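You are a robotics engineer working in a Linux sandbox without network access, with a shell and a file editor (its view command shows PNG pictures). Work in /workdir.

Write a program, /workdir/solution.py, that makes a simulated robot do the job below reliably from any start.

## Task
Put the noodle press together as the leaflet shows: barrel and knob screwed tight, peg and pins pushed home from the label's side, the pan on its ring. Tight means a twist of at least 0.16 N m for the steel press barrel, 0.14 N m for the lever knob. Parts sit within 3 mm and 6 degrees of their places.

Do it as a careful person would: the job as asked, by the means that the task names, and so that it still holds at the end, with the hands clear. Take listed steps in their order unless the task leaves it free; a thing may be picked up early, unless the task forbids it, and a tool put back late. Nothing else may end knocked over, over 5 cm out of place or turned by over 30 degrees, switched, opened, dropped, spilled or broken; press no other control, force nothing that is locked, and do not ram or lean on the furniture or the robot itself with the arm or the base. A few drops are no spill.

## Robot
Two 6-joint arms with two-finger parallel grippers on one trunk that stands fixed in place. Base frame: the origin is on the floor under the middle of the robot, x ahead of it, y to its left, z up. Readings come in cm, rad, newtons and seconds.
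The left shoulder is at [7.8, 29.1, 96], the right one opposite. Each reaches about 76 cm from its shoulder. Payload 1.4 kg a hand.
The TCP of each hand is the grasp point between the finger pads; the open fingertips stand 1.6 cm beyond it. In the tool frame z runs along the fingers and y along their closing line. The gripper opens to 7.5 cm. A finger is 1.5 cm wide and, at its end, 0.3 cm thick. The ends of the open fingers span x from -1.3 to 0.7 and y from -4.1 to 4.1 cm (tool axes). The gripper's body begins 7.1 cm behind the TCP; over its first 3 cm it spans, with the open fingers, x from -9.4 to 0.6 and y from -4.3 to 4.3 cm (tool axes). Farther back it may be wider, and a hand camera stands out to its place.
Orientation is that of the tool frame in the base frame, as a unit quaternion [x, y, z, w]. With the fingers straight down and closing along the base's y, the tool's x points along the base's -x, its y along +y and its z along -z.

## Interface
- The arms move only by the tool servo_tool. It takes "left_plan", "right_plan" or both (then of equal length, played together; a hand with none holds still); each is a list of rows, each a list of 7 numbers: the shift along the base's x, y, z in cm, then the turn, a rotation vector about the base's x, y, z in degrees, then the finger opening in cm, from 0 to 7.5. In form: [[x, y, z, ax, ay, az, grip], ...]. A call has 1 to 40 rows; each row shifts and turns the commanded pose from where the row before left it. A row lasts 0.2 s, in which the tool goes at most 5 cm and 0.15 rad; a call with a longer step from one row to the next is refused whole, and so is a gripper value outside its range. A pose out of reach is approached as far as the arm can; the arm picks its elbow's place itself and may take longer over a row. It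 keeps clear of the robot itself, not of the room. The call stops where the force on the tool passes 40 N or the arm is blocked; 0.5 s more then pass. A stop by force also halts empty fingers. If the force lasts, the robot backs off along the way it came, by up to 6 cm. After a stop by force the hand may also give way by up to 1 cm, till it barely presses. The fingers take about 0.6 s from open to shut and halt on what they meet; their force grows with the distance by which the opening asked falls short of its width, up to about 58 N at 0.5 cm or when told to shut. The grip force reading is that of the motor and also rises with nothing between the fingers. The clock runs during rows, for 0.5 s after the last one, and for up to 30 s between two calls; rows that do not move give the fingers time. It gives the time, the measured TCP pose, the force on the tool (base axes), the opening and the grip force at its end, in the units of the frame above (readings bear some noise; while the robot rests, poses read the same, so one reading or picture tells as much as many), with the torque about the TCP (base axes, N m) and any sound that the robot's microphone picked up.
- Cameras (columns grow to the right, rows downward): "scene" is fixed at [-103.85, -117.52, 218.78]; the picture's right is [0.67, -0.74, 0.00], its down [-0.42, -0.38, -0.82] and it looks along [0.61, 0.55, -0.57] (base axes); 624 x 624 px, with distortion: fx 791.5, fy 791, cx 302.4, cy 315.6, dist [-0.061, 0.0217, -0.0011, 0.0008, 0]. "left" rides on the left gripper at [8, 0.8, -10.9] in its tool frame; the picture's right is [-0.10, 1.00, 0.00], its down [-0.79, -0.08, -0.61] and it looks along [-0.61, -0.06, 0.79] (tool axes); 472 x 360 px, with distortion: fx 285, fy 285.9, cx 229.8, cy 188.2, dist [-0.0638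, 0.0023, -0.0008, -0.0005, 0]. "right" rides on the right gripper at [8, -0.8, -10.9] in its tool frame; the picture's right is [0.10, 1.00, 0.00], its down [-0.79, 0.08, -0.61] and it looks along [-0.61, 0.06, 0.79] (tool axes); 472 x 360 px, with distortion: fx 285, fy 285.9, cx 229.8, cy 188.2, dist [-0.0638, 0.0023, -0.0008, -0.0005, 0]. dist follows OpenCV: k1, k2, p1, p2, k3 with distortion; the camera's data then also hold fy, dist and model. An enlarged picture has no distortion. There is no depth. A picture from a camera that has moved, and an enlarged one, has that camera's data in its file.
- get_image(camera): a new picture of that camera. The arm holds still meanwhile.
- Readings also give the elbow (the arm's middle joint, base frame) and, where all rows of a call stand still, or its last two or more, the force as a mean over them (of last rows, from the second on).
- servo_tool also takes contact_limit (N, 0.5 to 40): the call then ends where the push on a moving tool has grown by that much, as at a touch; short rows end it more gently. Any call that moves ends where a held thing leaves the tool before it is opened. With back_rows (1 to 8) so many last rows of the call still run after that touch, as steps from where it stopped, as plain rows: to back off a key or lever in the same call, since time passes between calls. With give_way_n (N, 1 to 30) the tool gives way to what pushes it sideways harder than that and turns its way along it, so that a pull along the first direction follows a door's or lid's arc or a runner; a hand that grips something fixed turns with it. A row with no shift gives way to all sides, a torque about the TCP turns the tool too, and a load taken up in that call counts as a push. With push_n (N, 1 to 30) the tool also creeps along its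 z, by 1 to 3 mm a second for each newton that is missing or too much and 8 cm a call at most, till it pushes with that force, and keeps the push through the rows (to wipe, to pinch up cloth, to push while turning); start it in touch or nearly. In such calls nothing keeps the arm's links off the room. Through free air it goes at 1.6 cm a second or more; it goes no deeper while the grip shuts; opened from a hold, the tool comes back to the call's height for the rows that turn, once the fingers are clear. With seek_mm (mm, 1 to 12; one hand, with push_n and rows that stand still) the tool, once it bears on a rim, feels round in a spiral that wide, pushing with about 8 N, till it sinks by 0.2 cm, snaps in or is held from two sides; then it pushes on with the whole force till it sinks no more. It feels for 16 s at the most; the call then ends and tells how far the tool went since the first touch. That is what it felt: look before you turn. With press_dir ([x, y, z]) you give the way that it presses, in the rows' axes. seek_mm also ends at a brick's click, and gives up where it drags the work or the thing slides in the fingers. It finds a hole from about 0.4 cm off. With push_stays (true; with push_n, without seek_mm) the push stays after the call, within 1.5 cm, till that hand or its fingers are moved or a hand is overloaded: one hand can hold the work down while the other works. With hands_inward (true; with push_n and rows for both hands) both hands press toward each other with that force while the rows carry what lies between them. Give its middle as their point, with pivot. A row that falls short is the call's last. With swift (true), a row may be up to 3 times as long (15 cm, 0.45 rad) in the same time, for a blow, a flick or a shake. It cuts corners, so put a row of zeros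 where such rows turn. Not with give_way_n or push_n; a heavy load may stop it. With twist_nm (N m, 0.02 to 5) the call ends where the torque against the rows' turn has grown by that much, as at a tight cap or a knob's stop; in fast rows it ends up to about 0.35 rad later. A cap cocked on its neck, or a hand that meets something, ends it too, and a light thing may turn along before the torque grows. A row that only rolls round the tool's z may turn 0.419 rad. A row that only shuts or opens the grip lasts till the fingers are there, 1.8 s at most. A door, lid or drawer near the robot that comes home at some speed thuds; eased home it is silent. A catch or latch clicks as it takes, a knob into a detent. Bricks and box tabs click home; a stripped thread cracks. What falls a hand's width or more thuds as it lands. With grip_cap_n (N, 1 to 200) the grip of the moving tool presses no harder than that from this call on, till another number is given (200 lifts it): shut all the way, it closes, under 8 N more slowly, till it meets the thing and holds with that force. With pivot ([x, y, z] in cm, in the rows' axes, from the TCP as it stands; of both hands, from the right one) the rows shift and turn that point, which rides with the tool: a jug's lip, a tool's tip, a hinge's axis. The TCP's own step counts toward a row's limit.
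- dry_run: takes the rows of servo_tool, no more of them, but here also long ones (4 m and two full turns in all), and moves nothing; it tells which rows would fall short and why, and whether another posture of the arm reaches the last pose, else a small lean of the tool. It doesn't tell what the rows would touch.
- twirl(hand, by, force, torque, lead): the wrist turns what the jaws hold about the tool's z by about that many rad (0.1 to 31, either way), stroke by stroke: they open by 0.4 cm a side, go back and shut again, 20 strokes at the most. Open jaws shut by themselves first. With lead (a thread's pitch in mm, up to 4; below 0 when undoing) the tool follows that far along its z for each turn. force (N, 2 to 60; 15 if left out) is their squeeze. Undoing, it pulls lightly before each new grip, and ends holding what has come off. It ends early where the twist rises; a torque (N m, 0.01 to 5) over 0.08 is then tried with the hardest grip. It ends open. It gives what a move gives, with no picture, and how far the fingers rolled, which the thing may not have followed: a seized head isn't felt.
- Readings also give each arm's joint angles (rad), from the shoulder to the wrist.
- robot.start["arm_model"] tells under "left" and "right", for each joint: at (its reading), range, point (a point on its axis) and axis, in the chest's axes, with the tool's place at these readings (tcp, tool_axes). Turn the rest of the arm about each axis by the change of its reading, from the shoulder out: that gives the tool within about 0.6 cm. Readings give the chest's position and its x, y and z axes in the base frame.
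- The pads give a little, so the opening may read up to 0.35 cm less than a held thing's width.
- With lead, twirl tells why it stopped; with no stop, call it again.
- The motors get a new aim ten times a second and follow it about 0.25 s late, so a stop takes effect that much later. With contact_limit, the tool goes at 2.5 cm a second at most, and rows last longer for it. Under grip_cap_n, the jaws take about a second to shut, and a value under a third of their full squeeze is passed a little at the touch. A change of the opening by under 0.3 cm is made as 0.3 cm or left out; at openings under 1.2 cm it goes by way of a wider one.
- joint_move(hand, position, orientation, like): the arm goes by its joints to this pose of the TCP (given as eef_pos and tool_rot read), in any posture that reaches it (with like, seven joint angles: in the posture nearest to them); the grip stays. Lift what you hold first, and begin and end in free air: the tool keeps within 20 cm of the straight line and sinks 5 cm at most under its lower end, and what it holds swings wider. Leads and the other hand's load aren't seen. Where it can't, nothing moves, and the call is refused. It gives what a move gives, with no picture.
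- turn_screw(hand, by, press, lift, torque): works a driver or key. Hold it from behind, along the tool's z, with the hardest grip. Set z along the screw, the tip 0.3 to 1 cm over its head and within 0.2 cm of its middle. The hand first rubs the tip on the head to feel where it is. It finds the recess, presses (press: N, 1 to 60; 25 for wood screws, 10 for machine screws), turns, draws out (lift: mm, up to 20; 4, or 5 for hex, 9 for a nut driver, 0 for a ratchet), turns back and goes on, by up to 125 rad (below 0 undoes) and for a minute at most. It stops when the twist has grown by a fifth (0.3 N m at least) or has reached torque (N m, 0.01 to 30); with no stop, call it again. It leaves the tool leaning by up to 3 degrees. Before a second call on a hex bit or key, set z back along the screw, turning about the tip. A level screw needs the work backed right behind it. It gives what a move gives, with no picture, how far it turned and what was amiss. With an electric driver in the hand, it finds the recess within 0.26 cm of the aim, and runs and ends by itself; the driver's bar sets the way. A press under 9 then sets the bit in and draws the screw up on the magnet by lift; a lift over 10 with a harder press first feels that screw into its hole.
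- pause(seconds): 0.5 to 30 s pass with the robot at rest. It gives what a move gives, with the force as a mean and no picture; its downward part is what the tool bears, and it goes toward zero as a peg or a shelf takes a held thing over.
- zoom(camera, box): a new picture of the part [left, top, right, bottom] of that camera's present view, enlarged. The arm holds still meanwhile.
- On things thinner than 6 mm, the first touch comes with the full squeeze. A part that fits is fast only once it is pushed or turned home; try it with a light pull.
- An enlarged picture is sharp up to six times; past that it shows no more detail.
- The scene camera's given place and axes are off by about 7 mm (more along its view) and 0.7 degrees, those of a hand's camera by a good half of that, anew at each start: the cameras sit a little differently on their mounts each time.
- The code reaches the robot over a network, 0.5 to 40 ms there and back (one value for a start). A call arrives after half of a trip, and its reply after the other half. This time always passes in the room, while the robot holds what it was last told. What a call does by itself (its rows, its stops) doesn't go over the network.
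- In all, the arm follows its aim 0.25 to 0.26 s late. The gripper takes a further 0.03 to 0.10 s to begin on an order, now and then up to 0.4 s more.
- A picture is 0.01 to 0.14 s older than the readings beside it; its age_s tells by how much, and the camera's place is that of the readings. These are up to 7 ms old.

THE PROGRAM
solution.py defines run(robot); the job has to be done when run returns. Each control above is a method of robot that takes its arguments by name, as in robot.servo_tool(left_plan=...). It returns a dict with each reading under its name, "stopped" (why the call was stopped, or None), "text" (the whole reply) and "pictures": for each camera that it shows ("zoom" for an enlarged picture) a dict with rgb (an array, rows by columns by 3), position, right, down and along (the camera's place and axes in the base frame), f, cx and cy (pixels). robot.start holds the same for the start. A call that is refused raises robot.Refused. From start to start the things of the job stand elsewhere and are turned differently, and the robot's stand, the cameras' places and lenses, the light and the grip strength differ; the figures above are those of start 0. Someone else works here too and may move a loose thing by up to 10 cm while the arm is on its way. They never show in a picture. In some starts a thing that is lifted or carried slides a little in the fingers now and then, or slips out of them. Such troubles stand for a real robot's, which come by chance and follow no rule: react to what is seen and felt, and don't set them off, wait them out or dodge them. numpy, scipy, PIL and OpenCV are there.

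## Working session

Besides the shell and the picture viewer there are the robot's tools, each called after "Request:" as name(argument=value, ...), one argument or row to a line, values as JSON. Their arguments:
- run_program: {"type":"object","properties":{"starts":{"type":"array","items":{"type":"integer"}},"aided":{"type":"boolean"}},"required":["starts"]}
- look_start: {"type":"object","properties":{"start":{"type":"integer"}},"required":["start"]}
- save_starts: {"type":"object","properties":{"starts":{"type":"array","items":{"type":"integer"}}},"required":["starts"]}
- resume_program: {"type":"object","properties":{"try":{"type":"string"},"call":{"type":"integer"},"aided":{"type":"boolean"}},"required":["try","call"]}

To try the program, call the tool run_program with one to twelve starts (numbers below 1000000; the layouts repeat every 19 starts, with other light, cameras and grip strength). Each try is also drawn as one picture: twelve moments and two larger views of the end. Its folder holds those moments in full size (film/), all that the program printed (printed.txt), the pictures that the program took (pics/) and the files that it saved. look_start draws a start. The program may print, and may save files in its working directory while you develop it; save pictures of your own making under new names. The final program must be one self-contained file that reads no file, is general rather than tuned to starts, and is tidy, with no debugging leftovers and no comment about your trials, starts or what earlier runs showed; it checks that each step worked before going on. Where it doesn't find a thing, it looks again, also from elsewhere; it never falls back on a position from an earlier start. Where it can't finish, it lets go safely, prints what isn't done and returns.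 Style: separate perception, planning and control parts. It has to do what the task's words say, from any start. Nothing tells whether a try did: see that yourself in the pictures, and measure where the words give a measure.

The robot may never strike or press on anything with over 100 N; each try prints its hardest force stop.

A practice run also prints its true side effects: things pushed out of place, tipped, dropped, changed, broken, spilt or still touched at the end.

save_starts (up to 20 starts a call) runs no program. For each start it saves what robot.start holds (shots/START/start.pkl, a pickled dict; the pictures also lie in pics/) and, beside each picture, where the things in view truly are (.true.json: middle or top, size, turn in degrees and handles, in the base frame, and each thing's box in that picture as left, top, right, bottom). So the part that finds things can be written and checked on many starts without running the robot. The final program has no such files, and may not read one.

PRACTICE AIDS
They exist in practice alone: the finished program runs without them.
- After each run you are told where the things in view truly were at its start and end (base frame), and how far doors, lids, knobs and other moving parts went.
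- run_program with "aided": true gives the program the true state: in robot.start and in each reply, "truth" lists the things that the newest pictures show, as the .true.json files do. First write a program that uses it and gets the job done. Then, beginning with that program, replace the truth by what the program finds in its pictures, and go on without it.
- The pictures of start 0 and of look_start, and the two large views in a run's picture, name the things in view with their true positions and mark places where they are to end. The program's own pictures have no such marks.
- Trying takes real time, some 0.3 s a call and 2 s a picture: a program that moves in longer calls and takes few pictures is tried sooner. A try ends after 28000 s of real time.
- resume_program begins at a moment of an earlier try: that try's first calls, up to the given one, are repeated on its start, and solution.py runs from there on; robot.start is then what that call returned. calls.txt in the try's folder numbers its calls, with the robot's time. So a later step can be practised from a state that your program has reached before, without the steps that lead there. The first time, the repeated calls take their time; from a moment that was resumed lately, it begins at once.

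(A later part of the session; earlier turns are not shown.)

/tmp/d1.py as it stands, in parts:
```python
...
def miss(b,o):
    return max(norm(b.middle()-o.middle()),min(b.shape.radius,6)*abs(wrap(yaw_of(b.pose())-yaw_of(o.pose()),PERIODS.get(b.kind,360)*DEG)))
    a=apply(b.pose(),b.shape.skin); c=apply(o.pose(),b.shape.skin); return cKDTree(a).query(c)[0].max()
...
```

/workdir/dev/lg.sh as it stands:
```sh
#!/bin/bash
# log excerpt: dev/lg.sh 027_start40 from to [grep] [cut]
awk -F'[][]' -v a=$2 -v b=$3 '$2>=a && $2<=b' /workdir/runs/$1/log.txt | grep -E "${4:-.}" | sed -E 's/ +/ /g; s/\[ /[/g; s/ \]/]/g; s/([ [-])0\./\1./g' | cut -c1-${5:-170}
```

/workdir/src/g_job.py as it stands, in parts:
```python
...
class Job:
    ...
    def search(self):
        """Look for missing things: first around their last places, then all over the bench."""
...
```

```bash
cd /workdir && sed -n 95,305p src/a_geometry.py
```

```text
    STEP = 0.08

    def __init__(self):
        self.points, self.tangents = np.zeros((0, 3)), np.zeros((0, 3))
        self.cones, self.bends, self.hulls, self.planes = [], [], [], []
        self.skin = np.zeros((0, 3))
        self.middle, self.radius = np.zeros(3), 0.0

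    def _sample(self, a, b):
        length = norm(b - a)
        n = max(1, int(length / self.STEP) - 1)
        return a + np.outer((np.arange(n) + 1) / (n + 1), b - a), np.tile((b - a) / length, (n, 1))

    def _add(self, points, tangents):
        self.points = np.vstack([self.points, points])
        self.tangents = np.vstack([self.tangents, tangents])
        return self

    def line(self, *corners):
        for a, b in zip(corners, corners[1:]):
            self._add(*self._sample(np.array(a, float), np.array(b, float)))
        return self

    def loop(self, corners):
        return self.line(*corners, corners[0])

    def ring(self, centre, radius, axis=2):
        a = np.linspace(0, 2 * np.pi, int(2 * np.pi * radius / self.STEP), endpoint=False)[:, None]
        u, v = np.eye(3)[(axis + 1) % 3], np.eye(3)[(axis + 2) % 3]
        return self._add(centre + radius * (np.cos(a) * u + np.sin(a) * v), np.cos(a) * v - np.sin(a) * u)

    def solid(self, corners):
        corners = np.array(corners, float)
        hull = ConvexHull(corners)
        self.hulls.append(corners[hull.vertices])
        self.planes.append(np.unique(np.round(hull.equations, 4), axis=0))
        skin = [self.skin, self.hulls[-1]]
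        for a, b in corners[hull.simplices[:, :2]]:
            skin.append(np.linspace(a, b, 2 + int(norm(b - a) / 1.2)))
        skin = np.vstack(skin)
        self.skin = skin[np.sort(np.unique(np.floor(skin / 0.9 + 0.5), axis=0, return_index=True)[1])]
        every = np.vstack(self.hulls)
        self.middle = (every.min(0) + every.max(0)) / 2
        self.radius = norm(every - self.middle).max()
        return self

    def prism(self, outline, low, high, axis=2, solid=True, edges=True):
        a, b = (np.insert(np.array(outline, float), axis, h, 1) for h in (low, high))
        if edges:
            self.loop(a).loop(b)
            for pair in zip(a, b):
                self.line(*pair)
        return self.solid(np.vstack([a, b])) if solid else self

    def box(self, x0, x1, y0, y1, z0, z1, **options):
        return self.prism(oblong(x0, x1, y0, y1), z0, z1, **options)

    def lathe(self, profile, rings, axis=2, at=(0, 0, 0), bends=()):
        """A round solid from (radius, height) pairs; rings show as sharp edges, bends only in the outline."""
        at, e = np.array(at, float), np.eye(3)
        a = np.arange(12)[:, None] * np.pi / 6
        circle = np.cos(a) * e[(axis + 1) % 3] + np.sin(a) * e[(axis + 2) % 3]
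        self.cones += [(at, e[axis], *p, *q) for p, q in zip(profile, profile[1:])]
        for i in rings:
            self.ring(at + e[axis] * profile[i][1], profile[i][0], axis)
        normals = np.diff([(0, profile[0][1]), *profile, (0, profile[-1][1])], axis=0)[:, ::-1] * (1, -1)
        for i in bends:
            ring = Shape().ring(at + e[axis] * profile[i][1], profile[i][0], axis)
            out = np.cross(ring.tangents, e[axis])
            self.bends.append((ring, np.array([radial * out + axial * e[axis] for radial, axial in normals[i:i + 2]])))
        return self.solid(np.vstack([at + e[axis] * h + r * circle for r, h in profile]))

    def edges(self, eye):
        """Points and tangents of the sharp edges and of the outlines as seen from the eye."""
        found = [(self.points, self.tangents)]
        for ring, normals in self.bends:
            shows = ((eye - ring.points) * normals).sum(-1).prod(0) < 0
            found.append((ring.points[shows], ring.tangents[shows]))
        for at, axis, r0, h0, r1, h1 in self.cones:
            height = (eye - at) @ axis
            out = eye - at - height * axis
            c = (r0 + (r1 - r0) / (h1 - h0) * (height - h0)) / max(norm(out), 1e-6)
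            if abs(c) < 0.98:
                out = out / norm(out)
                side = np.sqrt(1 - c * c) * np.cross(axis, out)
                for u in (c * out + side, c * out - side):
                    found.append(self._sample(at + axis * h0 + r0 * u, at + axis * h1 + r1 * u))
        return np.vstack([f[0] for f in found]), np.vstack([f[1] for f in found])

    def hides(self, eye, points, grow):
        """Which points lie behind the solids (grown by a margin) as seen from the eye."""
        hidden = np.zeros(len(points), bool)
        for planes in self.planes:
            a = points @ planes[:, :3].T + planes[:, 3] - grow
            b = eye @ planes[:, :3].T + planes[:, 3] - grow
            t = a / np.where(a == b, 1e-9, a - b)
            enters, leaves = np.where(a > 0, t, 0).max(1), np.where(b > 0, t, 1).min(1)
            hidden |= ~((a > 0) & (b > 0)).any(1) & (enters < leaves)
        return hidden

    def distance(self, points):
        """Signed distance to the solids; off a corner it comes out somewhat short."""
        return np.min([(points @ p[:, :3].T + p[:, 3]).max(-1) for p in self.planes], axis=0)


def oblong(x0, x1, y0, y1):
    return [(x0, y0), (x1, y0), (x1, y1), (x0, y1)]


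def hexagon(across, x=0.0):
    a = np.arange(6) * np.pi / 3
    return across / np.sqrt(3) * np.c_[np.cos(a), np.sin(a)] + (x, 0)


def at_height(outline, z):
    return np.insert(np.array(outline, float), 2, z, 1)


# ======================================================================================
# Part models. Standing things have their origin under their middle; the peg and the pins
# lie along their y axis, tip ahead. The stand's post is at -x and its label at -y.
# ======================================================================================

def stand_shape():
    s = Shape().box(-14.93, 14.93, -7.5, 7.5, 0, 1.4).box(-13.97, 13.97, -4, 4, 7.12, 11.38)
    s.box(-11.46, -7.96, -0.9, 0.9, 11.4, 18.35).box(-11.46, -10.89, -0.9, 0.9, 18.35, 19.78)
    s.loop(at_height(hexagon(5.17, 4), 11.4)).ring((4, 0, 1.6), 4.65)
    s.loop([(-5.56, -4, 7.75), (1.48, -4, 7.75), (1.48, -4, 10.6), (-5.56, -4, 10.6)])
    for side, leg in ((1, 10.55), (-1, -12.9)):
        s.prism([(-6.2, 1.6), (6.2, 1.6), (3.72, 7.12), (-3.72, 7.12)], leg, leg + 2.8, axis=0)
        s.loop(at_height(oblong(-11.53, -7.47, side * 0.97, side * 2.63), 11.4))
        s.ring((-9.5, side * 4, 9.9), 0.43, axis=1)
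    return s


def upright_shape():
    s = Shape().box(-2, 2, -0.8, 0.8, 0.15, 15).box(-1.2, 1.2, -0.8, 0.8, 15, 16.85)
    for y, z in itertools.product((-0.8, 0.8), (1.5, 11.3)):
        s.ring((0, y, z), 0.43, axis=1)
    return s


def plunger_shape():
    s = Shape().lathe([(1.75, 0.1), (1.75, 7.5)], [0, 1])
    for side in (1, -1):
        s.box(-1.3, 1.3, side * 0.95, side * 1.75, 6.9, 10.1).ring((0, side * 1.75, 8.8), 0.43, axis=1)
    return s


def lever_shape():
    thick = [(10.5, 0), (-13.42, 0), (-14.05, 0.63), (-14.05, 1.97), (-13.42, 2.6), (2.75, 2.6), (10.5, 1.6)]
    s = Shape().prism(thick[1:] + [(14.05, 1.6), (14.05, 0)], -0.9, 0.9, axis=1, solid=False)
    s.prism(thick, -0.9, 0.9, axis=1, edges=False).box(10.5, 14.05, -0.9, 0.9, 0, 1.6, edges=False)
    s.lathe([(0.3, 1.6), (0.3, 2.55)], [1], at=(12.45, 0, 0))
    arc = np.linspace(-np.pi / 2, np.pi / 2, 6)
    for y in (-0.9, 0.9):
        s.ring((-12.75, y, 1.3), 0.43, axis=1)
        s.loop([(0.77 + k * (0.3 + 0.43 * np.cos(a)), y, 1.3 + k * 0.43 * np.sin(a)) for k in (1, -1) for a in arc])
    return s


def head_shape():
    s = Shape().box(-2.1, 2.1, -3.8, 3.8, 0, 1.8, solid=False).box(-2.1, 2.1, -0.85, 0.85, 0, 1.8, edges=False)
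    for side in (1, -1):
        s.box(-2.1, 2.1, side * 2.76, side * 3.8, 0, 1.8, edges=False).box(side * 1.35, side * 2.1, -3.8, 3.8, 0, 1.8, edges=False)
    for side, z in itertools.product((1, -1), (0, 1.8)):
        s.loop(at_height(oblong(-1.35, 1.35, side * 0.85, side * 2.76), z))
    return s


def pin_shape(length, head):
    """Origin at the underside of the head."""
    tip = length - head
    s = Shape().lathe([(0.8, -head), (0.8, 0)], [0, 1], axis=1)
    return s.lathe([(0.4, 0), (0.4, tip - 0.55), (0.13, tip)], [2], axis=1)


def knob_shape():
    s = Shape().lathe([(0.9, 0), (0.9, 1.0)], [0])
    return s.lathe([(0.9, 1.0), (1.52, 1.53), (1.6, 1.72), (1.6, 2.78), (1.5, 2.97), (0.78, 3.5)], [], bends=range(1, 6))


def gripper_shape(width):
    """What the hand's own camera sees of the gripper, in the tool frame."""
    s = Shape().box(-9.4, 0.8, -5, 5, -8.5, -5.5, edges=False)
    levels = [(-0.9, 0.0, 0.35, 1.65), (-3.6, 0.0, 1.3, -1.0), (-9.4, 0.1, 3.2, -4.5), (-9.4, 0.1, 3.2, -6.6)]
    for side, part in itertools.product((1, -1), (levels[:2], levels[1:])):
        s.solid([(x, side * (width / 2 + y), z) for back, *ys, z in part for x in (back, 0.8) for y in ys])
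    return s


SHAPES = {
    "stand": stand_shape(),
    "die": Shape().prism(hexagon(4.8), 0.1, 1.65).lathe([(2.06, 1.7), (2.06, 2.5)], [0, 1]).ring((0, 0, 2.5), 1.77),
    "barrel": (Shape().lathe([(2.52, 0), (2.52, 0.8)], [0, 1]).lathe([(2.29, 0.9), (2.29, 5)], [1])
               .ring((0, 0, 5), 1.77)),
    "plunger": plunger_shape(),
    "upright": upright_shape(),
    "peg": pin_shape(10.2, 1.8),
    "lever": lever_shape(),
    "pin": pin_shape(7.4, 1.8),
    "head": head_shape(),
    "knob": knob_shape(),
    "pan": (Shape().lathe([(4.05, 0), (4.88, 1.08), (5.2, 3.95)], [2], bends=[0, 1])
            .box(-0.78, 0.78, -12.38, -5.22, 2.5, 3.65)),
    "rest": Shape().box(-7, 7, -2.2, 2.2, 0, 2),
    "block": Shape().box(-4, 4, -6, 6, 0, 2.6),
    "leaflet": (Shape().prism([(-9.65, 0), (9.65, 0), (3.75, 26.5)], -21, 21, axis=0, edges=False)
                .loop([(-21, -9.65, 0), (21, -9.65, 0), (21, 3.75, 26.5), (-21, 3.75, 26.5)])),
}
```

```bash
cd /workdir && cat dev/ups.py && python3 dev/ups.py 035 "upright" | cut -c1-200 | head -60
```

```text
import re,glob,sys
for d in sorted(glob.glob('/workdir/runs/%s_start*'%sys.argv[1])):
    out=[];on=False
    for l in open(d+'/log.txt'):
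        m=re.search(r'fetch (.*?) (left|right) \S+ (\[.*\])',l)
        if m:
            on=re.search(sys.argv[2],m[1])
            if on: out.append('\n  %s %s %s'%(m[1][:6],m[2][0],re.sub(r' +',' ',m[3])))
        if not on: continue
        w=l.split()
        if len(w)<3: continue
        if w[1]=='grip': out.append('w'+w[4])
        if w[1]=='feel': last=w[2]
        if w[1]=='stirred': out.append('s%s'%w[2])
        if w[1]=='seen': out.append('v'+w[2])
        if w[1] in('push',): out.append('%d'%float(w[2]))
        if w[1]=='inserted': out.append('OK' if 'True True' in l else 'no' if 'False False' in l else 'SHORT%s'%w[-1])
        if w[1]=='drive': out[-1:]=out[-1:]*(out[-1][0]!='d')+['d%d'%float(w[2])]
        if w[1]=='TROUBLE': out.append('T'+w[0])
        if w[1]=='CHECKPOINT': on=False
    print(d[-7:],' '.join(out)[:700].replace('0.','.'))
start57 
  first  l [ .64 . -.77] w1.55 s.31 no s.21 no 0 0 3 4 OK 
  second l [-.5 . -.87] w1.53 0 0 2 4 4 OK
start58 
  first  l [-.5 . -.87] w1.57 s.21 no s.01 no s.18 no s-.03 no s.67 0 0 4 OK 
  second l [-.5 . -.87] w1.54 s.16 no s.2 no s1.17 0 0 4 OK
start59 
  first  l [-.5 . -.87] w1.57 s.02 no s.83 0 0 4 8 11 15 OK 
  second l [ .5 . -.87] w1.51 T[550] w1.57 w1.57 
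  second l [ .64 . -.77] w1.51 s.66 0 0 4 OK
start60 
  first  l [ .77 . -.64] w1.52 s1.03 0 2 3 7 OK 
  second l [ . -.87 -.5 ] w3.93 s1.22 0 0 4 OK
start61 
  first  l [ .5 . -.87] w1.56 s.68 0 0 4 OK 
  second l [ .5 . -.87] w1.52 s.03 no s-.01 no 0 0 3 4 OK
start62 
  first  l [-.5 . -.87] w1.56 0 0 3 4 OK 
  second l [ . -.5 -.87] w3.92 s.11 no s.19 no s.04 no s-.05 no s-.1 no s-.02 no s-.1 no s-.06 no T[592] s-.09 no s.0 no s.07 no s.04 no s-.06 no 0 0 3 0 1 1 2 2 2 3 3 3 3 3 3 3 3 3 3 3 3 3 3 3 OK T[8
start63 
  first  l [-.5 . -.87] w1.56 s.27 no 0 0 4 4 OK 
  second l [ . -.77 -.64] w3.93 0 0 4 4 OK
start64 
  first  l [-.5 . -.87] w1.55 s.16 no s.81 0 0 4 OK 
  second l [ .77 . -.64] w1.53 0 0 4 OK
start65 
  first  l [-.5 . -.87] w1.56 0 0 4 OK 
  second l [-.5 . -.87] w1.53 s-.05 no s-.09 no 0 0 4 OK
start66 
  first  l [-.64 . -.77] w1.56 0 0 3 4 OK 
  second l [ . -.87 -.5 ] w3.94 0 0 2 6 6 OK
start67 
  first  l [-.5 . -.87] w1.56 s.33 no 0 0 4 4 OK 
  second l [ . -.77 -.64] w3.94 s.84 0 0 4 4 OK
start68 
  first  l [ . -.64 -.77] w3.93 s.8 0 0 4 OK 
  second l [-.5 . -.87] w1.53 T[391] s.03 no 0 0 4 4 OK
```

```bash
cd /workdir && cat > dev/ups2.py <<'E'
import re,glob,sys
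import numpy as np
num=lambda s:[float(x) for x in re.findall(r'-?\d+\.?\d*(?:e-?\d+)?',s)]
for d in sorted(glob.glob('/workdir/runs/%s_start*'%sys.argv[1])):
    on=False
    for l in open(d+'/log.txt'):
        m=re.search(r'fetch (.*?) (left|right) \S+ (\[.*\])',l)
        if m:
            on=re.search(sys.argv[2],m[1])
            if on: print(d[-2:],m[1][:6],m[2][0],re.sub(r' +',' ',m[3]))
        if not on: continue
        w=l.split()
        if len(w)<3: continue
        if w[1]=='miss': miss=num(l)[1:]; feel=[]; push=None; st=None
        if w[1]=='feel': feel.append(num(l)[1:])
        if w[1]=='stirred': st=num(l)[1:]
        if w[1]=='push': push=num(l)[1:]
        if w[1]=='inserted':
            f=lambda v:' '.join('%3d'%round(100*x) for x in v)
            rim=min(feel,key=lambda v:abs(v[0]+.12)) if feel else [0]*5
            print('   ',w[-5][0]+w[-4][0],'ang',' '.join('%4.1f'%-x for x in miss[3:6]),'|rim',f(rim[2:]),'|end',f(feel[-1][2:]) if feel else '','|st '+f(st[1:]) if st else '','|in '+f(push[1:4])+' '+' '.join('%4.1f'%x for x in push[4:7]) if push else '')
        if w[1]=='CHECKPOINT': on=False
E
python3 dev/ups2.py 035 upright | cut -c1-130
```

```text
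57 first  l [ 0.64 0. -0.77]
    FF ang  0.0 -0.3 -0.9 |rim   3  -2 299 |end  -4   4 276 |st  -3   6 269 
    FF ang -0.2 -1.3  1.0 |rim  -3  -2 309 |end  -3  -7 292 |st  13  13 279 
    TT ang  0.4  0.0  0.1 |rim   2  17 307 |end   1  -1 227  |in  -4   3 -10  0.1 -0.0 -0.2
57 second l [-0.5 0. -0.87]
    TT ang  0.1  0.2  0.3 |rim  -3  -4 295 |end  -3   9 253  |in -12   8  -6  0.2  0.3 -0.1
58 first  l [-0.5 0. -0.87]
    FF ang  0.5  0.5 -0.6 |rim  -6  -7 312 |end   1   0 284 |st  -2   1 279 
    FF ang -0.4 -0.8 -0.2 |rim   8   0 302 |end   7   1 302 |st   7   1 299 
    FF ang  0.6 -0.2  1.4 |rim  -7  17 318 |end  -5   6 289 |st  -1  -5 282 
    FF ang  0.5 -0.2  1.4 |rim  -7  14 311 |end -28  29 307 |st -27  28 303 
    TT ang -0.5 -1.5  0.6 |rim -10  -7 307 |end  -6 -13 300 |st   3  -5 233 |in   3  10  -1  0.3 -0.1 -0.1
58 second l [-0.5 0. -0.87]
    FF ang  0.1  0.3  0.8 |rim   4  10 318 |end   2   0 290 |st   3   0 284 
    FF ang -1.0 -1.1 -0.9 |rim  -9 -14 312 |end   1 -18 288 |st   9   0 280 
    TT ang  0.1  0.1 -0.4 |rim  -1   9 299 |end   0  12 284 |st   7  -5 183 |in  10   7  -9  0.2 -0.1 -0.2
59 first  l [-0.5 0. -0.87]
    FF ang -0.1  0.2 -0.6 |rim  -3  -1 304 |end  -3  -1 301 |st  -6   4 298 
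    TT ang -0.5 -2.2  0.0 |rim  -9   9 303 |end  -9   6 301 |st   3   1 217 |in   1  -3  -8 -0.0  0.2  0.1
59 second l [ 0.5 0. -0.87]
59 second l [ 0.64 0. -0.77]
    TT ang  0.4  0.1  0.5 |rim   4   7 305 |end   5   6 301 |st  19  10 234 |in   0   7   8  0.1  0.3  0.1
60 first  l [ 0.77 0. -0.64]
    TT ang -0.3 -0.1 -1.0 |rim  -4   7 313 |end -11   0 286 |st  -3  -5 197 |in  -5 -11   9 -0.3  0.1 -0.3
60 second l [ 0. -0.87 -0.5 ]
    TT ang -0.2 -0.1  0.2 |rim  -6   1 317 |end   0   2 266 |st   0   4 178 |in  -3   0  -7  0.1  0.0  0.1
61 first  l [ 0.5 0. -0.87]
    TT ang -0.1  0.0 -0.8 |rim  -9  -1 313 |end  -6  -5 286 |st  -4  -4 232 |in   4  -2  -3 -0.1  0.1  0.1
61 second l [ 0.5 0. -0.87]
    FF ang  0.2  0.0  0.5 |rim -23   3 302 |end -23   1 299 |st -27   5 297 
    FF ang -0.2  0.1  0.2 |rim -18   4 305 |end -17   4 304 |st -19  -7 301 
    TT ang -1.1 -1.6 -0.3 |rim  -3 -17 325 |end   1  -9 240  |in   4  -3  -2 -0.1  0.2 -0.2
62 first  l [-0.5 0. -0.87]
    TT ang  0.3  0.1  0.3 |rim  -2  18 312 |end   2   0 244  |in  -5   2  -9  0.1  0.1 -0.1
62 second l [ 0. -0.5 -0.87]
    FF ang -0.2  0.2  0.2 |rim -27   9 326 |end -23   8 293 |st -26   8 289 
    FF ang -0.3 -0.0 -0.6 |rim  -6  -2 303 |end   2   2 283 |st   0   0 281 
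    FF ang -0.5  0.3 -0.3 |rim -21   0 316 |end -18   1 299 |st -17  15 296 
    FF ang -0.5 -0.0 -0.5 |rim -13  -4 310 |end  -4   5 306 |st  -9  -1 305 
    FF ang -0.5 -1.1 -1.3 |rim -13  -3 314 |end -12   0 315 |st -11   7 310 
    FF ang  0.3  0.4  0.3 |rim -16  94 313 |end -16  94 313 |st -25 145 302 
    FF ang -0.2  0.6 -0.1 |rim  -6  32 311 |end  -5  34 310 |st  -8  37 310 
    FF ang -0.4 -1.2  0.5 |rim -15 -22 310 |end -12 -22 307 |st -28 -22 306 
    FF ang  0.1 -0.2 -0.1 |rim  -8  54 310 |end  -8  54 310 |st -12  94 309 
    FF ang -0.1  0.6  0.7 |rim -18  -2 309 |end -16   0 305 |st -21  -2 300 
    FF ang -0.1 -0.5  0.1 |rim -14  -3 318 |end  -7  -5 298 |st -12  -8 293 
    FF ang -0.0  0.9 -0.6 |rim  -6  11 305 |end  -3  22 298 |st -16  38 296 
    FF ang  0.7  2.4 -0.1 |rim -23   7 315 |end -27  71 315 |st -38 128 306 
    TT ang  0.3 -1.1  1.0 |rim  -9  -3 318 |end   8  -3 250  |in  16 -64 -93 -1.3 -0.6  0.4
63 first  l [-0.5 0. -0.87]
    FF ang  0.1  0.2 -0.6 |rim  -8  10 316 |end  -5  -5 276 |st  -9  -1 273 
    TT ang -0.3 -1.0 -0.1 |rim   0   3 313 |end  -2   1 252  |in  -1  15  -6  0.4  0.0  0.0
63 second l [ 0. -0.77 -0.64]
    TT ang -0.6 -0.3  0.7 |rim   0   4 293 |end  -8   3 251  |in -16   5  -1  0.1  0.3  0.0
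64 first  l [-0.5 0. -0.87]
    FF ang -0.4  0.1 -1.0 |rim -11   5 299 |end -11   3 294 |st  -1   2 284 
    TT ang -0.5 -1.5  0.0 |rim   2  23 300 |end   0  11 294 |st  16   7 219 |in   5  -2  -1  0.2  0.1  0.1
64 second l [ 0.77 0. -0.64]
    TT ang  0.1  0.6  0.1 |rim   7 -11 306 |end   0   5 230  |in -32   6  -9  0.0  0.6  0.0
65 first  l [-0.5 0. -0.87]
    TT ang -0.2  0.1 -0.9 |rim  -7  13 317 |end   0  -2 212  |in  -2   6   2  0.2  0.2 -0.0
65 second l [-0.5 0. -0.87]
    FF ang  0.1 -0.2 -0.1 |rim -18   1 309 |end -18   2 308 |st -19   2 305 
    FF ang -0.1  1.2 -0.4 |rim  -8   2 312 |end  -8   1 311 |st  -8   6 309 
    TT ang -0.4 -0.0 -0.2 |rim   0  -1 324 |end   9   2 246  |in   9   4  -2  0.0  0.0 -0.2
66 first  l [-0.64 0. -0.77]
    TT ang  0.4 -0.1  0.1 |rim  -3   4 309 |end   4  -3 248  |in  -6   3  -2  0.0  0.2 -0.2
66 second l [ 0. -0.87 -0.5 ]
    TT ang -0.3 -0.2  0.2 |rim  -5  -9 309 |end   5   0 239  |in   6   3  -4  0.2 -0.5  0.3
67 first  l [-0.5 0. -0.87]
    FF ang  0.5  0.5  0.9 |rim -11  17 331 |end  -2   1 272 |st  -3  -7 267 
    TT ang -0.2 -0.7  0.4 |rim   5   7 304 |end   1   0 229  |in   2  18  -9  0.2  0.1 -0.2
67 second l [ 0. -0.77 -0.64]
    TT ang -0.4  0.2 -0.3 |rim -13   5 315 |end  -8   9 278 |st   3   8 216 |in   1   5 -15  0.1 -0.1  0.2
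68 first  l [ 0. -0.64 -0.77]
    TT ang  0.2  0.8 -0.5 |rim -17   6 310 |end -13   2 280 |st  -3   0 220 |in  -8  -2  -6  0.1  0.2  0.1
68 second l [-0.5 0. -0.87]
    FF ang  0.0  0.2  1.1 |rim   5 -17 305 |end   4 -19 302 |st   1 -21 297 
    TT ang  0.9  0.2  0.5 |rim   6   5 290 |end   5  10 252  |in   4  16  -5  0.2  0.1 -0.3
```

```bash
cd /workdir && sed -i "s/if w\[1\]=='push': push=num(l)\[1:\]/if w[1] in('push','seen'): push=num(l)[1:]/" dev/ups2.py && python3 dev/ups2.py 035 "pin|peg" | cut -c1-110 | grep -v "^.. .* \[" | sort -s -k1,1 | head -75
```

```text
    FF ang -0.8 -0.2  0.6 |rim  15 -584 -19 |end  33 -544 -41 |st  36 -546 -47 |in  35 -558 -41 
    FF ang -0.7  0.1  1.1 |rim  -2 -564 -10 |end   6 -540 -10 |st   7 -539 -12 |in   8 -559 -16 
    FF ang  0.1  0.4  0.2 |rim  -5 -568  -3 |end   1 -550 -17 |st  -9 -553 -48 |in -13 -558 -51 
    FF ang -1.1  0.3  0.0 |rim  -3 -576  11 |end  10 -539  10 |st  17 -539   9 |in  14 -554   9 
    FF ang -0.4  0.3 -0.2 |rim -57 -575  10 |end -41 -515   2  |in -43 -553  -2 
    FF ang -0.5 -0.5 -1.3 |rim  -9 -580  -6 |end   4 -554 -32 |st   5 -555 -60 |in   3 -557 -59 
    FF ang  0.6 -1.4 -3.4 |rim  26 -571  -7 |end  34 -551 -20 |st  21 -555 -55 |in  22 -554 -54 
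    FF ang -1.4 -1.4 -2.4 |rim -47 -573  13 |end -39 -550  -6 |st -39 -545 -42 |in -50 -545 -44 
    FF ang  0.2 -0.1  0.3 |rim -29 -576   5 |end -38 -540  12 |st -38 -540  12 |in -38 -556  11 
    FF ang  0.1 -0.1  0.8 |rim   6 -580 -44 |end  16 -544 -49 |st   0 -551 -73 |in  -2 -562 -68 
    FF ang  0.6 -0.3 -0.2 |rim -47 -574  27 |end -26 -539  12 |st -47 -544 -14 |in -45 -553 -10 
    FF ang  0.9 -0.5 -0.8 |rim  -2 -585  -3 |end  12 -542   0 |st  10 -541  -6 |in   9 -549  -6 
    FF ang  1.1 -0.2 -1.4 |rim   4 -576 -12 |end  18 -528 -18 |st  -4 -535 -56 |in  -1 -552 -56 
    FF ang  0.4 -0.8 -2.2 |rim -26 -574  10 |end -32 -528  32 |st -40 -528  29 |in -39 -545  30 
    FF ang -0.1 -0.2  0.4 |rim  -8 -569  -7 |end  -3 -547 -10 |st -17 -553 -44 |in -17 -556 -40 
    FF ang  0.7  0.3  0.2 |rim -14 -585  -5 |end  13 -535 -12 |st  12 -535 -13 |in  11 -541 -12 
    FF ang  0.7  0.5 -0.1 |rim  25 -849  16 |end  29 -831  16 |st  33 -829  11 |in  33 -835  17 
    FF ang -1.4  0.5  0.6 |rim -42 -843 -17 |end -41 -800 -27 |st -59 -797 -28 |in -60 -819 -26 
    FF ang  0.5  0.2 -0.5 |rim -10 -855   4 |end -14 -840  -1 |st -19 -833  -8 |in -17 -825  -5 
    FF ang -0.3  0.7 -1.0 |rim  -9 -856  10 |end   3 -837   6 |st -13 -827  13 |in -10 -825  12 
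    FF ang  0.6 -0.1  0.1 |rim -21 -566  -3 |end   5 -508   4  |in -10 -543 -10 
    FF ang -0.3 -0.1 -0.9 |rim  -8 -571  -8 |end  33 -513 -14  |in  30 -546 -26 
    FF ang -0.2  0.2  0.5 |rim  -2 -580  -2 |end  33 -513  -4  |in  22 -523  -8 
    FF ang  0.3  0.2 -0.8 |rim -13 -576   3 |end  12 -539 -12 |st  19 -542 -45 |in  24 -552 -43 
    TF ang -0.6 -0.4 -0.1 |rim -23 -839  -5 |end  -2 -784  -4  |in   4 -796  -9 
    TF ang -0.9  0.1  0.6 |rim -16 -577   3 |end  -1 -503   0  |in  -5 -510  -5 
    TF ang -0.9  0.1  0.6 |rim -16 -577   3 |end  -1 -503   0  |in  -5 -510  -5 
    TF ang -0.9  0.1  0.6 |rim -16 -577   3 |end  -1 -503   0  |in  -5 -510  -5 
    TF ang -0.1  0.4 -0.3 |rim -26 -866   0 |end   8 -795  -4  |in   6 -787  -1 
    TF ang  0.0  0.2  0.2 |rim -13 -571  19 |end   8 -514  10  |in   6 -524  11 
    TF ang -1.1  0.3  0.9 |rim -22 -581   1 |end   5 -509  -3  |in  -3 -488  -6 
    TF ang -0.7  0.0  0.3 |rim -19 -572   1 |end   3 -500   6  |in   3 -509   4 
    TF ang -0.7  0.0  0.3 |rim -19 -572   1 |end   3 -500   6  |in   3 -509   4 
    TF ang -0.7  0.0  0.3 |rim -19 -572   1 |end   3 -500   6  |in   3 -509   4 
    TF ang -0.7  0.0  0.3 |rim -19 -572   1 |end   3 -500   6  |in   3 -509   4 
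    TF ang -0.7  0.0  0.3 |rim -19 -572   1 |end   3 -500   6  |in   3 -509   4 
    TF ang -0.7  0.0  0.3 |rim -19 -572   1 |end   3 -500   6  |in   3 -509   4 
    TT ang -0.7  1.2  1.0 |rim -26 -851 -10 |end  -3 -781 -11  |in  -4 -785 -12 
    TT ang -0.7  1.2  1.0 |rim -26 -851 -10 |end  -3 -781 -11  |in  -4 -785 -12 
    TT ang  1.1 -0.5  0.9 |rim -13 -574   1 |end   9 -506   5  |in  -5 -535  -4 
    TT ang -0.9  0.1  0.6 |rim -16 -577   3 |end  -1 -503   0  |in  -5 -510  -5 
    TT ang -0.1  0.4 -0.3 |rim -26 -866   0 |end   8 -795  -4  |in   6 -787  -1 
    TT ang -1.4 -0.3 -0.1 |rim   2 -552  -9 |end  15 -521 -13 |st   4 -510 -11 |in   1 -516  -9 
    TT ang  0.5  0.4 -0.1 |rim -25 -574  10 |end   8 -507  10  |in   4 -518   5 
    TT ang -0.5  0.0  0.1 |rim -13 -842  -1 |end   7 -794  -2  |in   8 -789   3 
    TT ang  0.0  0.2  0.2 |rim -13 -571  19 |end   8 -514  10  |in   6 -524  11 
    TT ang -1.1  0.3  0.9 |rim -22 -581   1 |end   5 -509  -3  |in  -3 -488  -6 
    TT ang  0.3  0.0  0.4 |rim  -2 -847  15 |end   6 -799  13 |st  -3 -784   2 |in  -5 -783   2 
    TT ang -0.1  0.4  0.5 |rim -14 -572  20 |end   2 -514   6  |in   0 -521   7 
    TT ang -0.3 -0.0  0.3 |rim  -6 -568   6 |end   5 -512   6  |in   1 -518   5 
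    TT ang  0.3  0.1 -0.7 |rim -25 -855  -6 |end  -7 -793  -3  |in  -1 -803  -1 
    TT ang  0.3  0.1 -0.7 |rim -25 -855  -6 |end  -7 -793  -3  |in  -1 -803  -1 
    TT ang -0.5 -0.0  0.3 |rim -16 -569 -12 |end   0 -516 -13 |st  -9 -499  -1 |in  -8 -510  -4 
    TT ang -0.6  0.5  0.4 |rim -15 -563   7 |end   8 -507   4  |in   6 -500   1 
    TT ang  0.1 -0.3 -0.1 |rim -31 -851  -2 |end -10 -777  -9  |in -10 -765  -5 
    TT ang  0.1  0.8 -0.4 |rim -18 -860  -7 |end -15 -819 -17 |st -17 -819 -20 |in  -5 -809  -6 
    TT ang -0.5 -0.0  0.3 |rim -11 -569   1 |end   6 -510  -7  |in  -3 -519 -10 
    TT ang -1.3  0.2  1.1 |rim -31 -568  10 |end  -1 -514   0  |in  -5 -500  -1 
    TT ang -0.0  0.0 -0.0 |rim  -7 -853  11 |end -21 -791  -2  |in  -1 -796   6 
    TT ang -0.1 -0.2  0.3 |rim  -6 -584  -3 |end  14 -512  -4  |in   5 -521 -10 
    TT ang -0.4  0.2  0.2 |rim  -4 -573  -7 |end  12 -511 -11  |in  -1 -526 -17 
    TT ang  0.6  0.1  0.4 |rim   6 -845 -19 |end   3 -797 -20 |st  -6 -786 -35 |in  -7 -767  -4 
    TT ang -0.7  0.0  0.3 |rim -19 -572   1 |end   3 -500   6  |in   3 -509   4 
    TT ang  0.1  0.4  0.5 |rim -19 -578  -5 |end   1 -513  -2  |in   7 -515   1 
    TT ang  0.5 -0.3 -0.3 |rim  -9 -861  -3 |end   4 -814  -2 |st  -6 -802  -1 |in  -4 -806   1 
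    TT ang -0.1 -0.2 -0.2 |rim -21 -587  -4 |end   8 -513  13  |in   8 -528  13 
    TT ang -0.6  0.7  1.5 |rim -24 -570  -6 |end   5 -516 -10 |st  -5 -510  -6 |in  -8 -511  -4 
    TT ang -0.1  0.2 -0.0 |rim  -8 -853   1 |end  -3 -790   1  |in   4 -789   3 
    TT ang  0.3  0.6 -0.2 |rim   0 -581 -15 |end  24 -510 -10  |in  16 -533 -14 
    TT ang -0.1  0.7  0.9 |rim -15 -564  -2 |end   5 -507   0  |in   1 -511   0 
```

```bash
cd /workdir && grep -n "fetch pivot\|CHECKPOINT" runs/035_start60/log.txt | cut -c1-100 | sed -n 9,13p; bash dev/lg.sh 035_start60 760 860 "miss|measure|inserted|set_aim" 200; grep -n "class Calibration" -A62 src/b_kinematics.py | sed -n 1,75p
```

```text
316:[667] CHECKPOINT lever real 1231 s
323:[683] fetch pivot pin left 2.46 [ 0.    0.77 -0.64]
578:[1333] CHECKPOINT pivot pin real 1968 s
634:[1430] CHECKPOINT fork pin real 2147 s
660:[1481] CHECKPOINT head block real 2230 s
[763] measure [(0.63, 1123), (0.73, 1266), (0.64, 545)] stand [-.01 -.03 .1 -. . -.] part [.04 . -.05 . -.01 .] slack [-.07 .01 . -. -. .] guides [.03 -.01 .05]
[763] miss [-.04 .01 -.1] [1.08 -.31 -.03] line [.31 .95 -.]
[774] measure [(0.63, 563), (0.75, 607), (0.64, 292)] stand [-.01 -.04 .12 -. . -.] part [. . .02 -. -. -.] slack [-.06 -.03 -.07 -. -. .] guides [.01 .11 .04]
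[774] inserted pivot pin False False short by 5.54
[781] measure [(0.64, 495), (0.72, 707), (0.58, 288)] stand [-.01 .11 .11 -. . .] part [-.17 -.05 .2 -.01 -.01 -.01] slack [.05 -.1 -. -. -. -.] guides [.01 .1 .04]
[790] measure [(0.64, 971), (0.72, 1653), (0.58, 564)] stand [.04 -.02 .11 -. -. .] part [.04 .02 -.03 -. . -.] slack [.01 .04 .03 -. . -.] guides [.03 .06 .06]
[790] miss [.09 -.03 .03] [.38 -.28 .2] line [.32 .95 -.]
[800] measure [(0.64, 482), (0.72, 751), (0.62, 297)] stand [-.02 -.1 .13 -. . -.] part [.11 .02 -.18 . .01 .] slack [-.07 .05 -.01 . -. -.] guides [.01 .11 .07]
[800] inserted pivot pin False False short by 5.53
[807] measure [(0.65, 507), (0.73, 620), (0.64, 273)] stand [-.01 .09 .11 -. . .] part [.04 .03 -.06 -. -.01 -.] slack [-. .01 .02 -. -. -.] guides [-.01 .11 .05]
[817] measure [(0.65, 1012), (0.73, 1245), (0.63, 554)] stand [.01 -.02 .11 -. . -.] part [.01 -.02 .01 . -.01 .] slack [.05 .03 .01 -. -. -.] guides [.01 .12 .07]
[817] miss [-.07 .02 -.] [.5 .48 1.32] line [.32 .95 -.]
[828] measure [(0.64, 518), (0.73, 662), (0.65, 288)] stand [-.04 -.04 .13 -. . -.] part [-.04 . .05 . . .] slack [.01 -.04 -.01 -. -. .] guides [.01 .12 .04]
[828] inserted pivot pin False False short by 5.57
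[835] measure [(0.61, 609), (0.71, 791), (0.68, 268)] stand [.04 .04 .14 -. . -.] part [.03 .01 -.03 .01 -.04 .01] slack [-. .06 .12 -. -. .] guides [.02 .1 .02]
[847] measure [(0.6, 1198), (0.69, 1663), (0.66, 545)] stand [-. .01 .13 -. . .01] part [.03 -.02 -.02 -. . -.] slack [-.07 .02 .08 -. -. .] guides [-.01 .1 .03]
[847] miss [.14 -.05 -.08] [-.87 1.24 2.6] line [.32 .95 -.]
[859] measure [(0.61, 1207), (0.69, 1662), (0.67, 541)] stand [-.01 . .14 -. . -.] part [-.01 .01 -.01 -. . -.] slack [-.06 .05 .06 . -. .] guides [. .1 .04]
[859] miss [.13 -.04 -.02] [-.65 1.16 2.6] line [.32 .95 -.]
```

```bash
cd /workdir && sed -n 60,127p src/b_kinematics.py; grep -n "class Stance" -B45 -A25 src/c1_vision.py | cut -d- -f2- | cut -c1-170 | sed -n 1,75p
```

```text
    k = (out ** 2 + up ** 2 - UPPER_ARM ** 2 - lower ** 2) / (2 * UPPER_ARM * lower)
    bend = np.arccos(np.where(np.abs(k) < 1, k, np.nan))
    lift = np.arctan2(out, up) - np.arctan2(lower * np.sin(bend), UPPER_ARM + lower * np.cos(bend))
    elbow = bend + np.arctan2(ELBOW_OFFSET, FOREARM)
    x0 = np.stack([np.cos(pitch) * c, np.cos(pitch) * s, -np.sin(pitch)], -1)
    roll = -side * np.arctan2((np.cross(x0, x) * z).sum(-1), (x0 * x).sum(-1))
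    return np.stack([-side * swing, lift, elbow, pitch - lift - elbow, sway, roll], -1)


def jacobian(hand, q, point=np.zeros(3)):
    """How a point on the tool shifts (cm) and the tool turns for each joint, in base axes."""
    tools = forward(hand, q + 1e-6 * np.eye(7, 6, -1))
    places, spins = tools[:, :3] @ np.r_[point, 1], tools[1:, :3, :3] @ tools[0, :3, :3].T
    return np.vstack([(places[1:] - places[0]).T, spins[:, 2, 1], spins[:, 0, 2], spins[:, 1, 0]]) * 1e6


def pose_error(tool, target, point=np.zeros(3)):
    """The shift of a point on the tool and the turn that lead to the target, in base axes."""
    spin = Rotation.from_matrix(target[:3, :3] @ tool[:3, :3].T).as_rotvec()
    return np.r_[apply(target, point) - apply(tool, point), spin]


def joint_room(q):
    """How far joint angles are from their ends, a stretched elbow and a folded wrist."""
    low, high = np.maximum(JOINT_LOW, [-9, -9, 0.5, -9, 0.3, -9]), np.minimum(JOINT_HIGH, [9, 9, 9, 9, 2.84, 9])
    return np.nan_to_num(np.minimum(q - low, high - q), nan=-1.0).min(-1)


def joint_sag(hand, q):
    """How far the links bend beyond the motors' readings under the arm's own weight."""
    tool, at = linkage(hand, q)
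    weights = [(12.0, (at["shoulder"] + at["elbow"]) / 2), (10.0, (at["elbow"] + at["hinge"]) / 2),
               (9.0, at["wrist"]), (7.0, tool[..., :3, :] @ np.array([-4, 0, -9, 1.0]))]
    joints = [(at["shoulder"], at["across"], 0.04), (at["elbow"], at["across"], 0.08), (at["hinge"], at["across"], 0.2),
              (at["wrist"], -SIDE[hand] * at["sway_axis"], 0.7)]
    sag = np.zeros(np.shape(q))
    for j, (point, axis, give) in enumerate(joints):
        lever = sum(w * (c - point) for w, c in weights[j:]) / 100
        sag[..., j + 1] = give * DEG * (lever[..., 0] * axis[..., 1] - lever[..., 1] * axis[..., 0])
    return sag


FINGER_BALLS = np.array([(x, r, z, r) for z, r, xs in [
    (1.42, 0.18, (-0.7, 0, 0.57)), (0.75, 0.27, (-1.35, -0.45, 0.48)), (0.0, 0.4, (-1.95, -0.8, 0.35)),
    (-1.0, 0.6, (-2.7, -1.3, 0.15)), (-2.2, 0.83, (-3.6, -1.9, -0.1)), (-3.5, 1.15, (-4.5, -2.5, -0.4)),
    (-5.2, 1.45, (-8.0, -5.5, -3.0, -0.7))] for x in xs])
HAND_BALLS = np.array(
    [(x, y, -7.0, 1.5) for x in (-8.0, -4.4, -0.8) for y in (-3.8, -1.3, 1.3, 3.8)]
    + [(-4.4, 0, z, 3.1) for z in (-10, -13.5, -17)] + [(-8.2, 0, -9.5, 2.0)]
    + [(x, 0, -11.6, 1.0) for x in (0.5, 3, 5.5)] + [(8.7, 0, -11.6, 2.2)])


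def hand_balls(width):
    """Balls (x, y, z, radius) that cover the gripper and its camera, in the tool frame."""
    finger = FINGER_BALLS + (0, width / 2, 0, 0)
    return np.vstack([finger, finger * (1, -1, 1, 1), HAND_BALLS])


def arm_balls(hand, q, riding):
    """Centres and radii of balls that cover the arm, after those that ride on the tool."""
    tool, at = linkage(hand, q)
    crank = at["elbow"] + ELBOW_OFFSET * at["elbow_back"]
    links = [(at["wrist"] - d * at["sway_axis"], 3.7) for d in (5.5, 8.5)] + [(at["hinge"], 4.8)]
    links += [(crank + t * (at["hinge"] - crank), 3.9) for t in (0.8, 0.6, 0.4, 0.2)] + [(crank, 5.0), (at["elbow"], 5.5)]
    links += [(at["shoulder"] + t * (at["elbow"] - at["shoulder"]), 4.5) for t in (0.75, 0.5, 0.25, 0.0)]
    carried = riding[:, :3] @ np.swapaxes(tool[..., :3, :3], -1, -2) + tool[..., None, :3, 3]
    return (np.concatenate([carried, np.stack([c for c, _ in links], -2)], -2),
            np.r_[riding[:, 3], [r for _, r in links]])
class Unknown:
    """A vector that the pictures are to tell, with a normal prior around zero."""

    def __init__(self, spread):
        self.spread = np.array(spread, float)
        self.value = np.zeros(len(self.spread))


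def spread6(shifts, turns):
    """Spreads of a pose from cm and degrees, each a number or one per axis."""
    return np.r_[np.broadcast_to(shifts, 3), np.broadcast_to(turns, 3) * DEG]


class Calibration:
    """What lies between an arm's readings and the true poses of its tool and camera."""

    PLAY = np.array([0.16, 0.07, 0.02, 0.03, 0.07, 0.07]) * DEG

    def __init__(self, hand):
        self.hand = hand
        self.offsets = Unknown(np.array([1.2, 1.5, 1.5, 2.5, 2.5, 2.5]) * DEG)
        self.footing = Unknown(spread6((0.9, 0.4, 0.5), (0.4, 0.8, 0.05)))
        self.mount = Unknown(spread6(0.35, 0.3))

    def base(self):
        at = frame(origin=arm_base(self.hand))
        return at @ twist(self.footing.value) @ inv(at)

    def forward(self, q):
        return self.base() @ forward(self.hand, q)

    def inverse(self, tools):
        return inverse(self.hand, inv(self.base()) @ tools)

    def balls(self, q, riding):
        centres, radii = arm_balls(self.hand, q, riding)
        return apply(self.base(), centres), radii

    def true_joints(self, read, strain=0.0):
        return read + self.offsets.value + joint_sag(self.hand, read) - self.PLAY * strain

    def read_joints(self, true, strain=0.0):
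        return 2 * true - self.true_joints(true, strain)


52:class Stance:
    """An arm as it stands at one moment."""

    def __init__(self, calibration, read, strain, width):
        self.calibration, self.hand, self.width = calibration, calibration.hand, width
        self.bent = calibration.true_joints(read, strain) - calibration.offsets.value
        self.slack = Unknown(spread6(0.05, 0.1))
        self.unknowns = [calibration.offsets, calibration.footing, self.slack]

    def joints(self):
        return self.bent + self.calibration.offsets.value

    def pose(self):
        return self.calibration.forward(self.joints()) @ twist(self.slack.value)

    def balls(self):
        return self.calibration.balls(self.joints(), hand_balls(self.width))


class Body:
    """A thing of the job. It stands in the room or rides on a carrier: the stand or a hand."""

    def __init__(self, kind, pivot, spread, rest=None):
        self.kind, self.shape = kind, SHAPES[kind]
        self.put(pivot, spread, rest)
```

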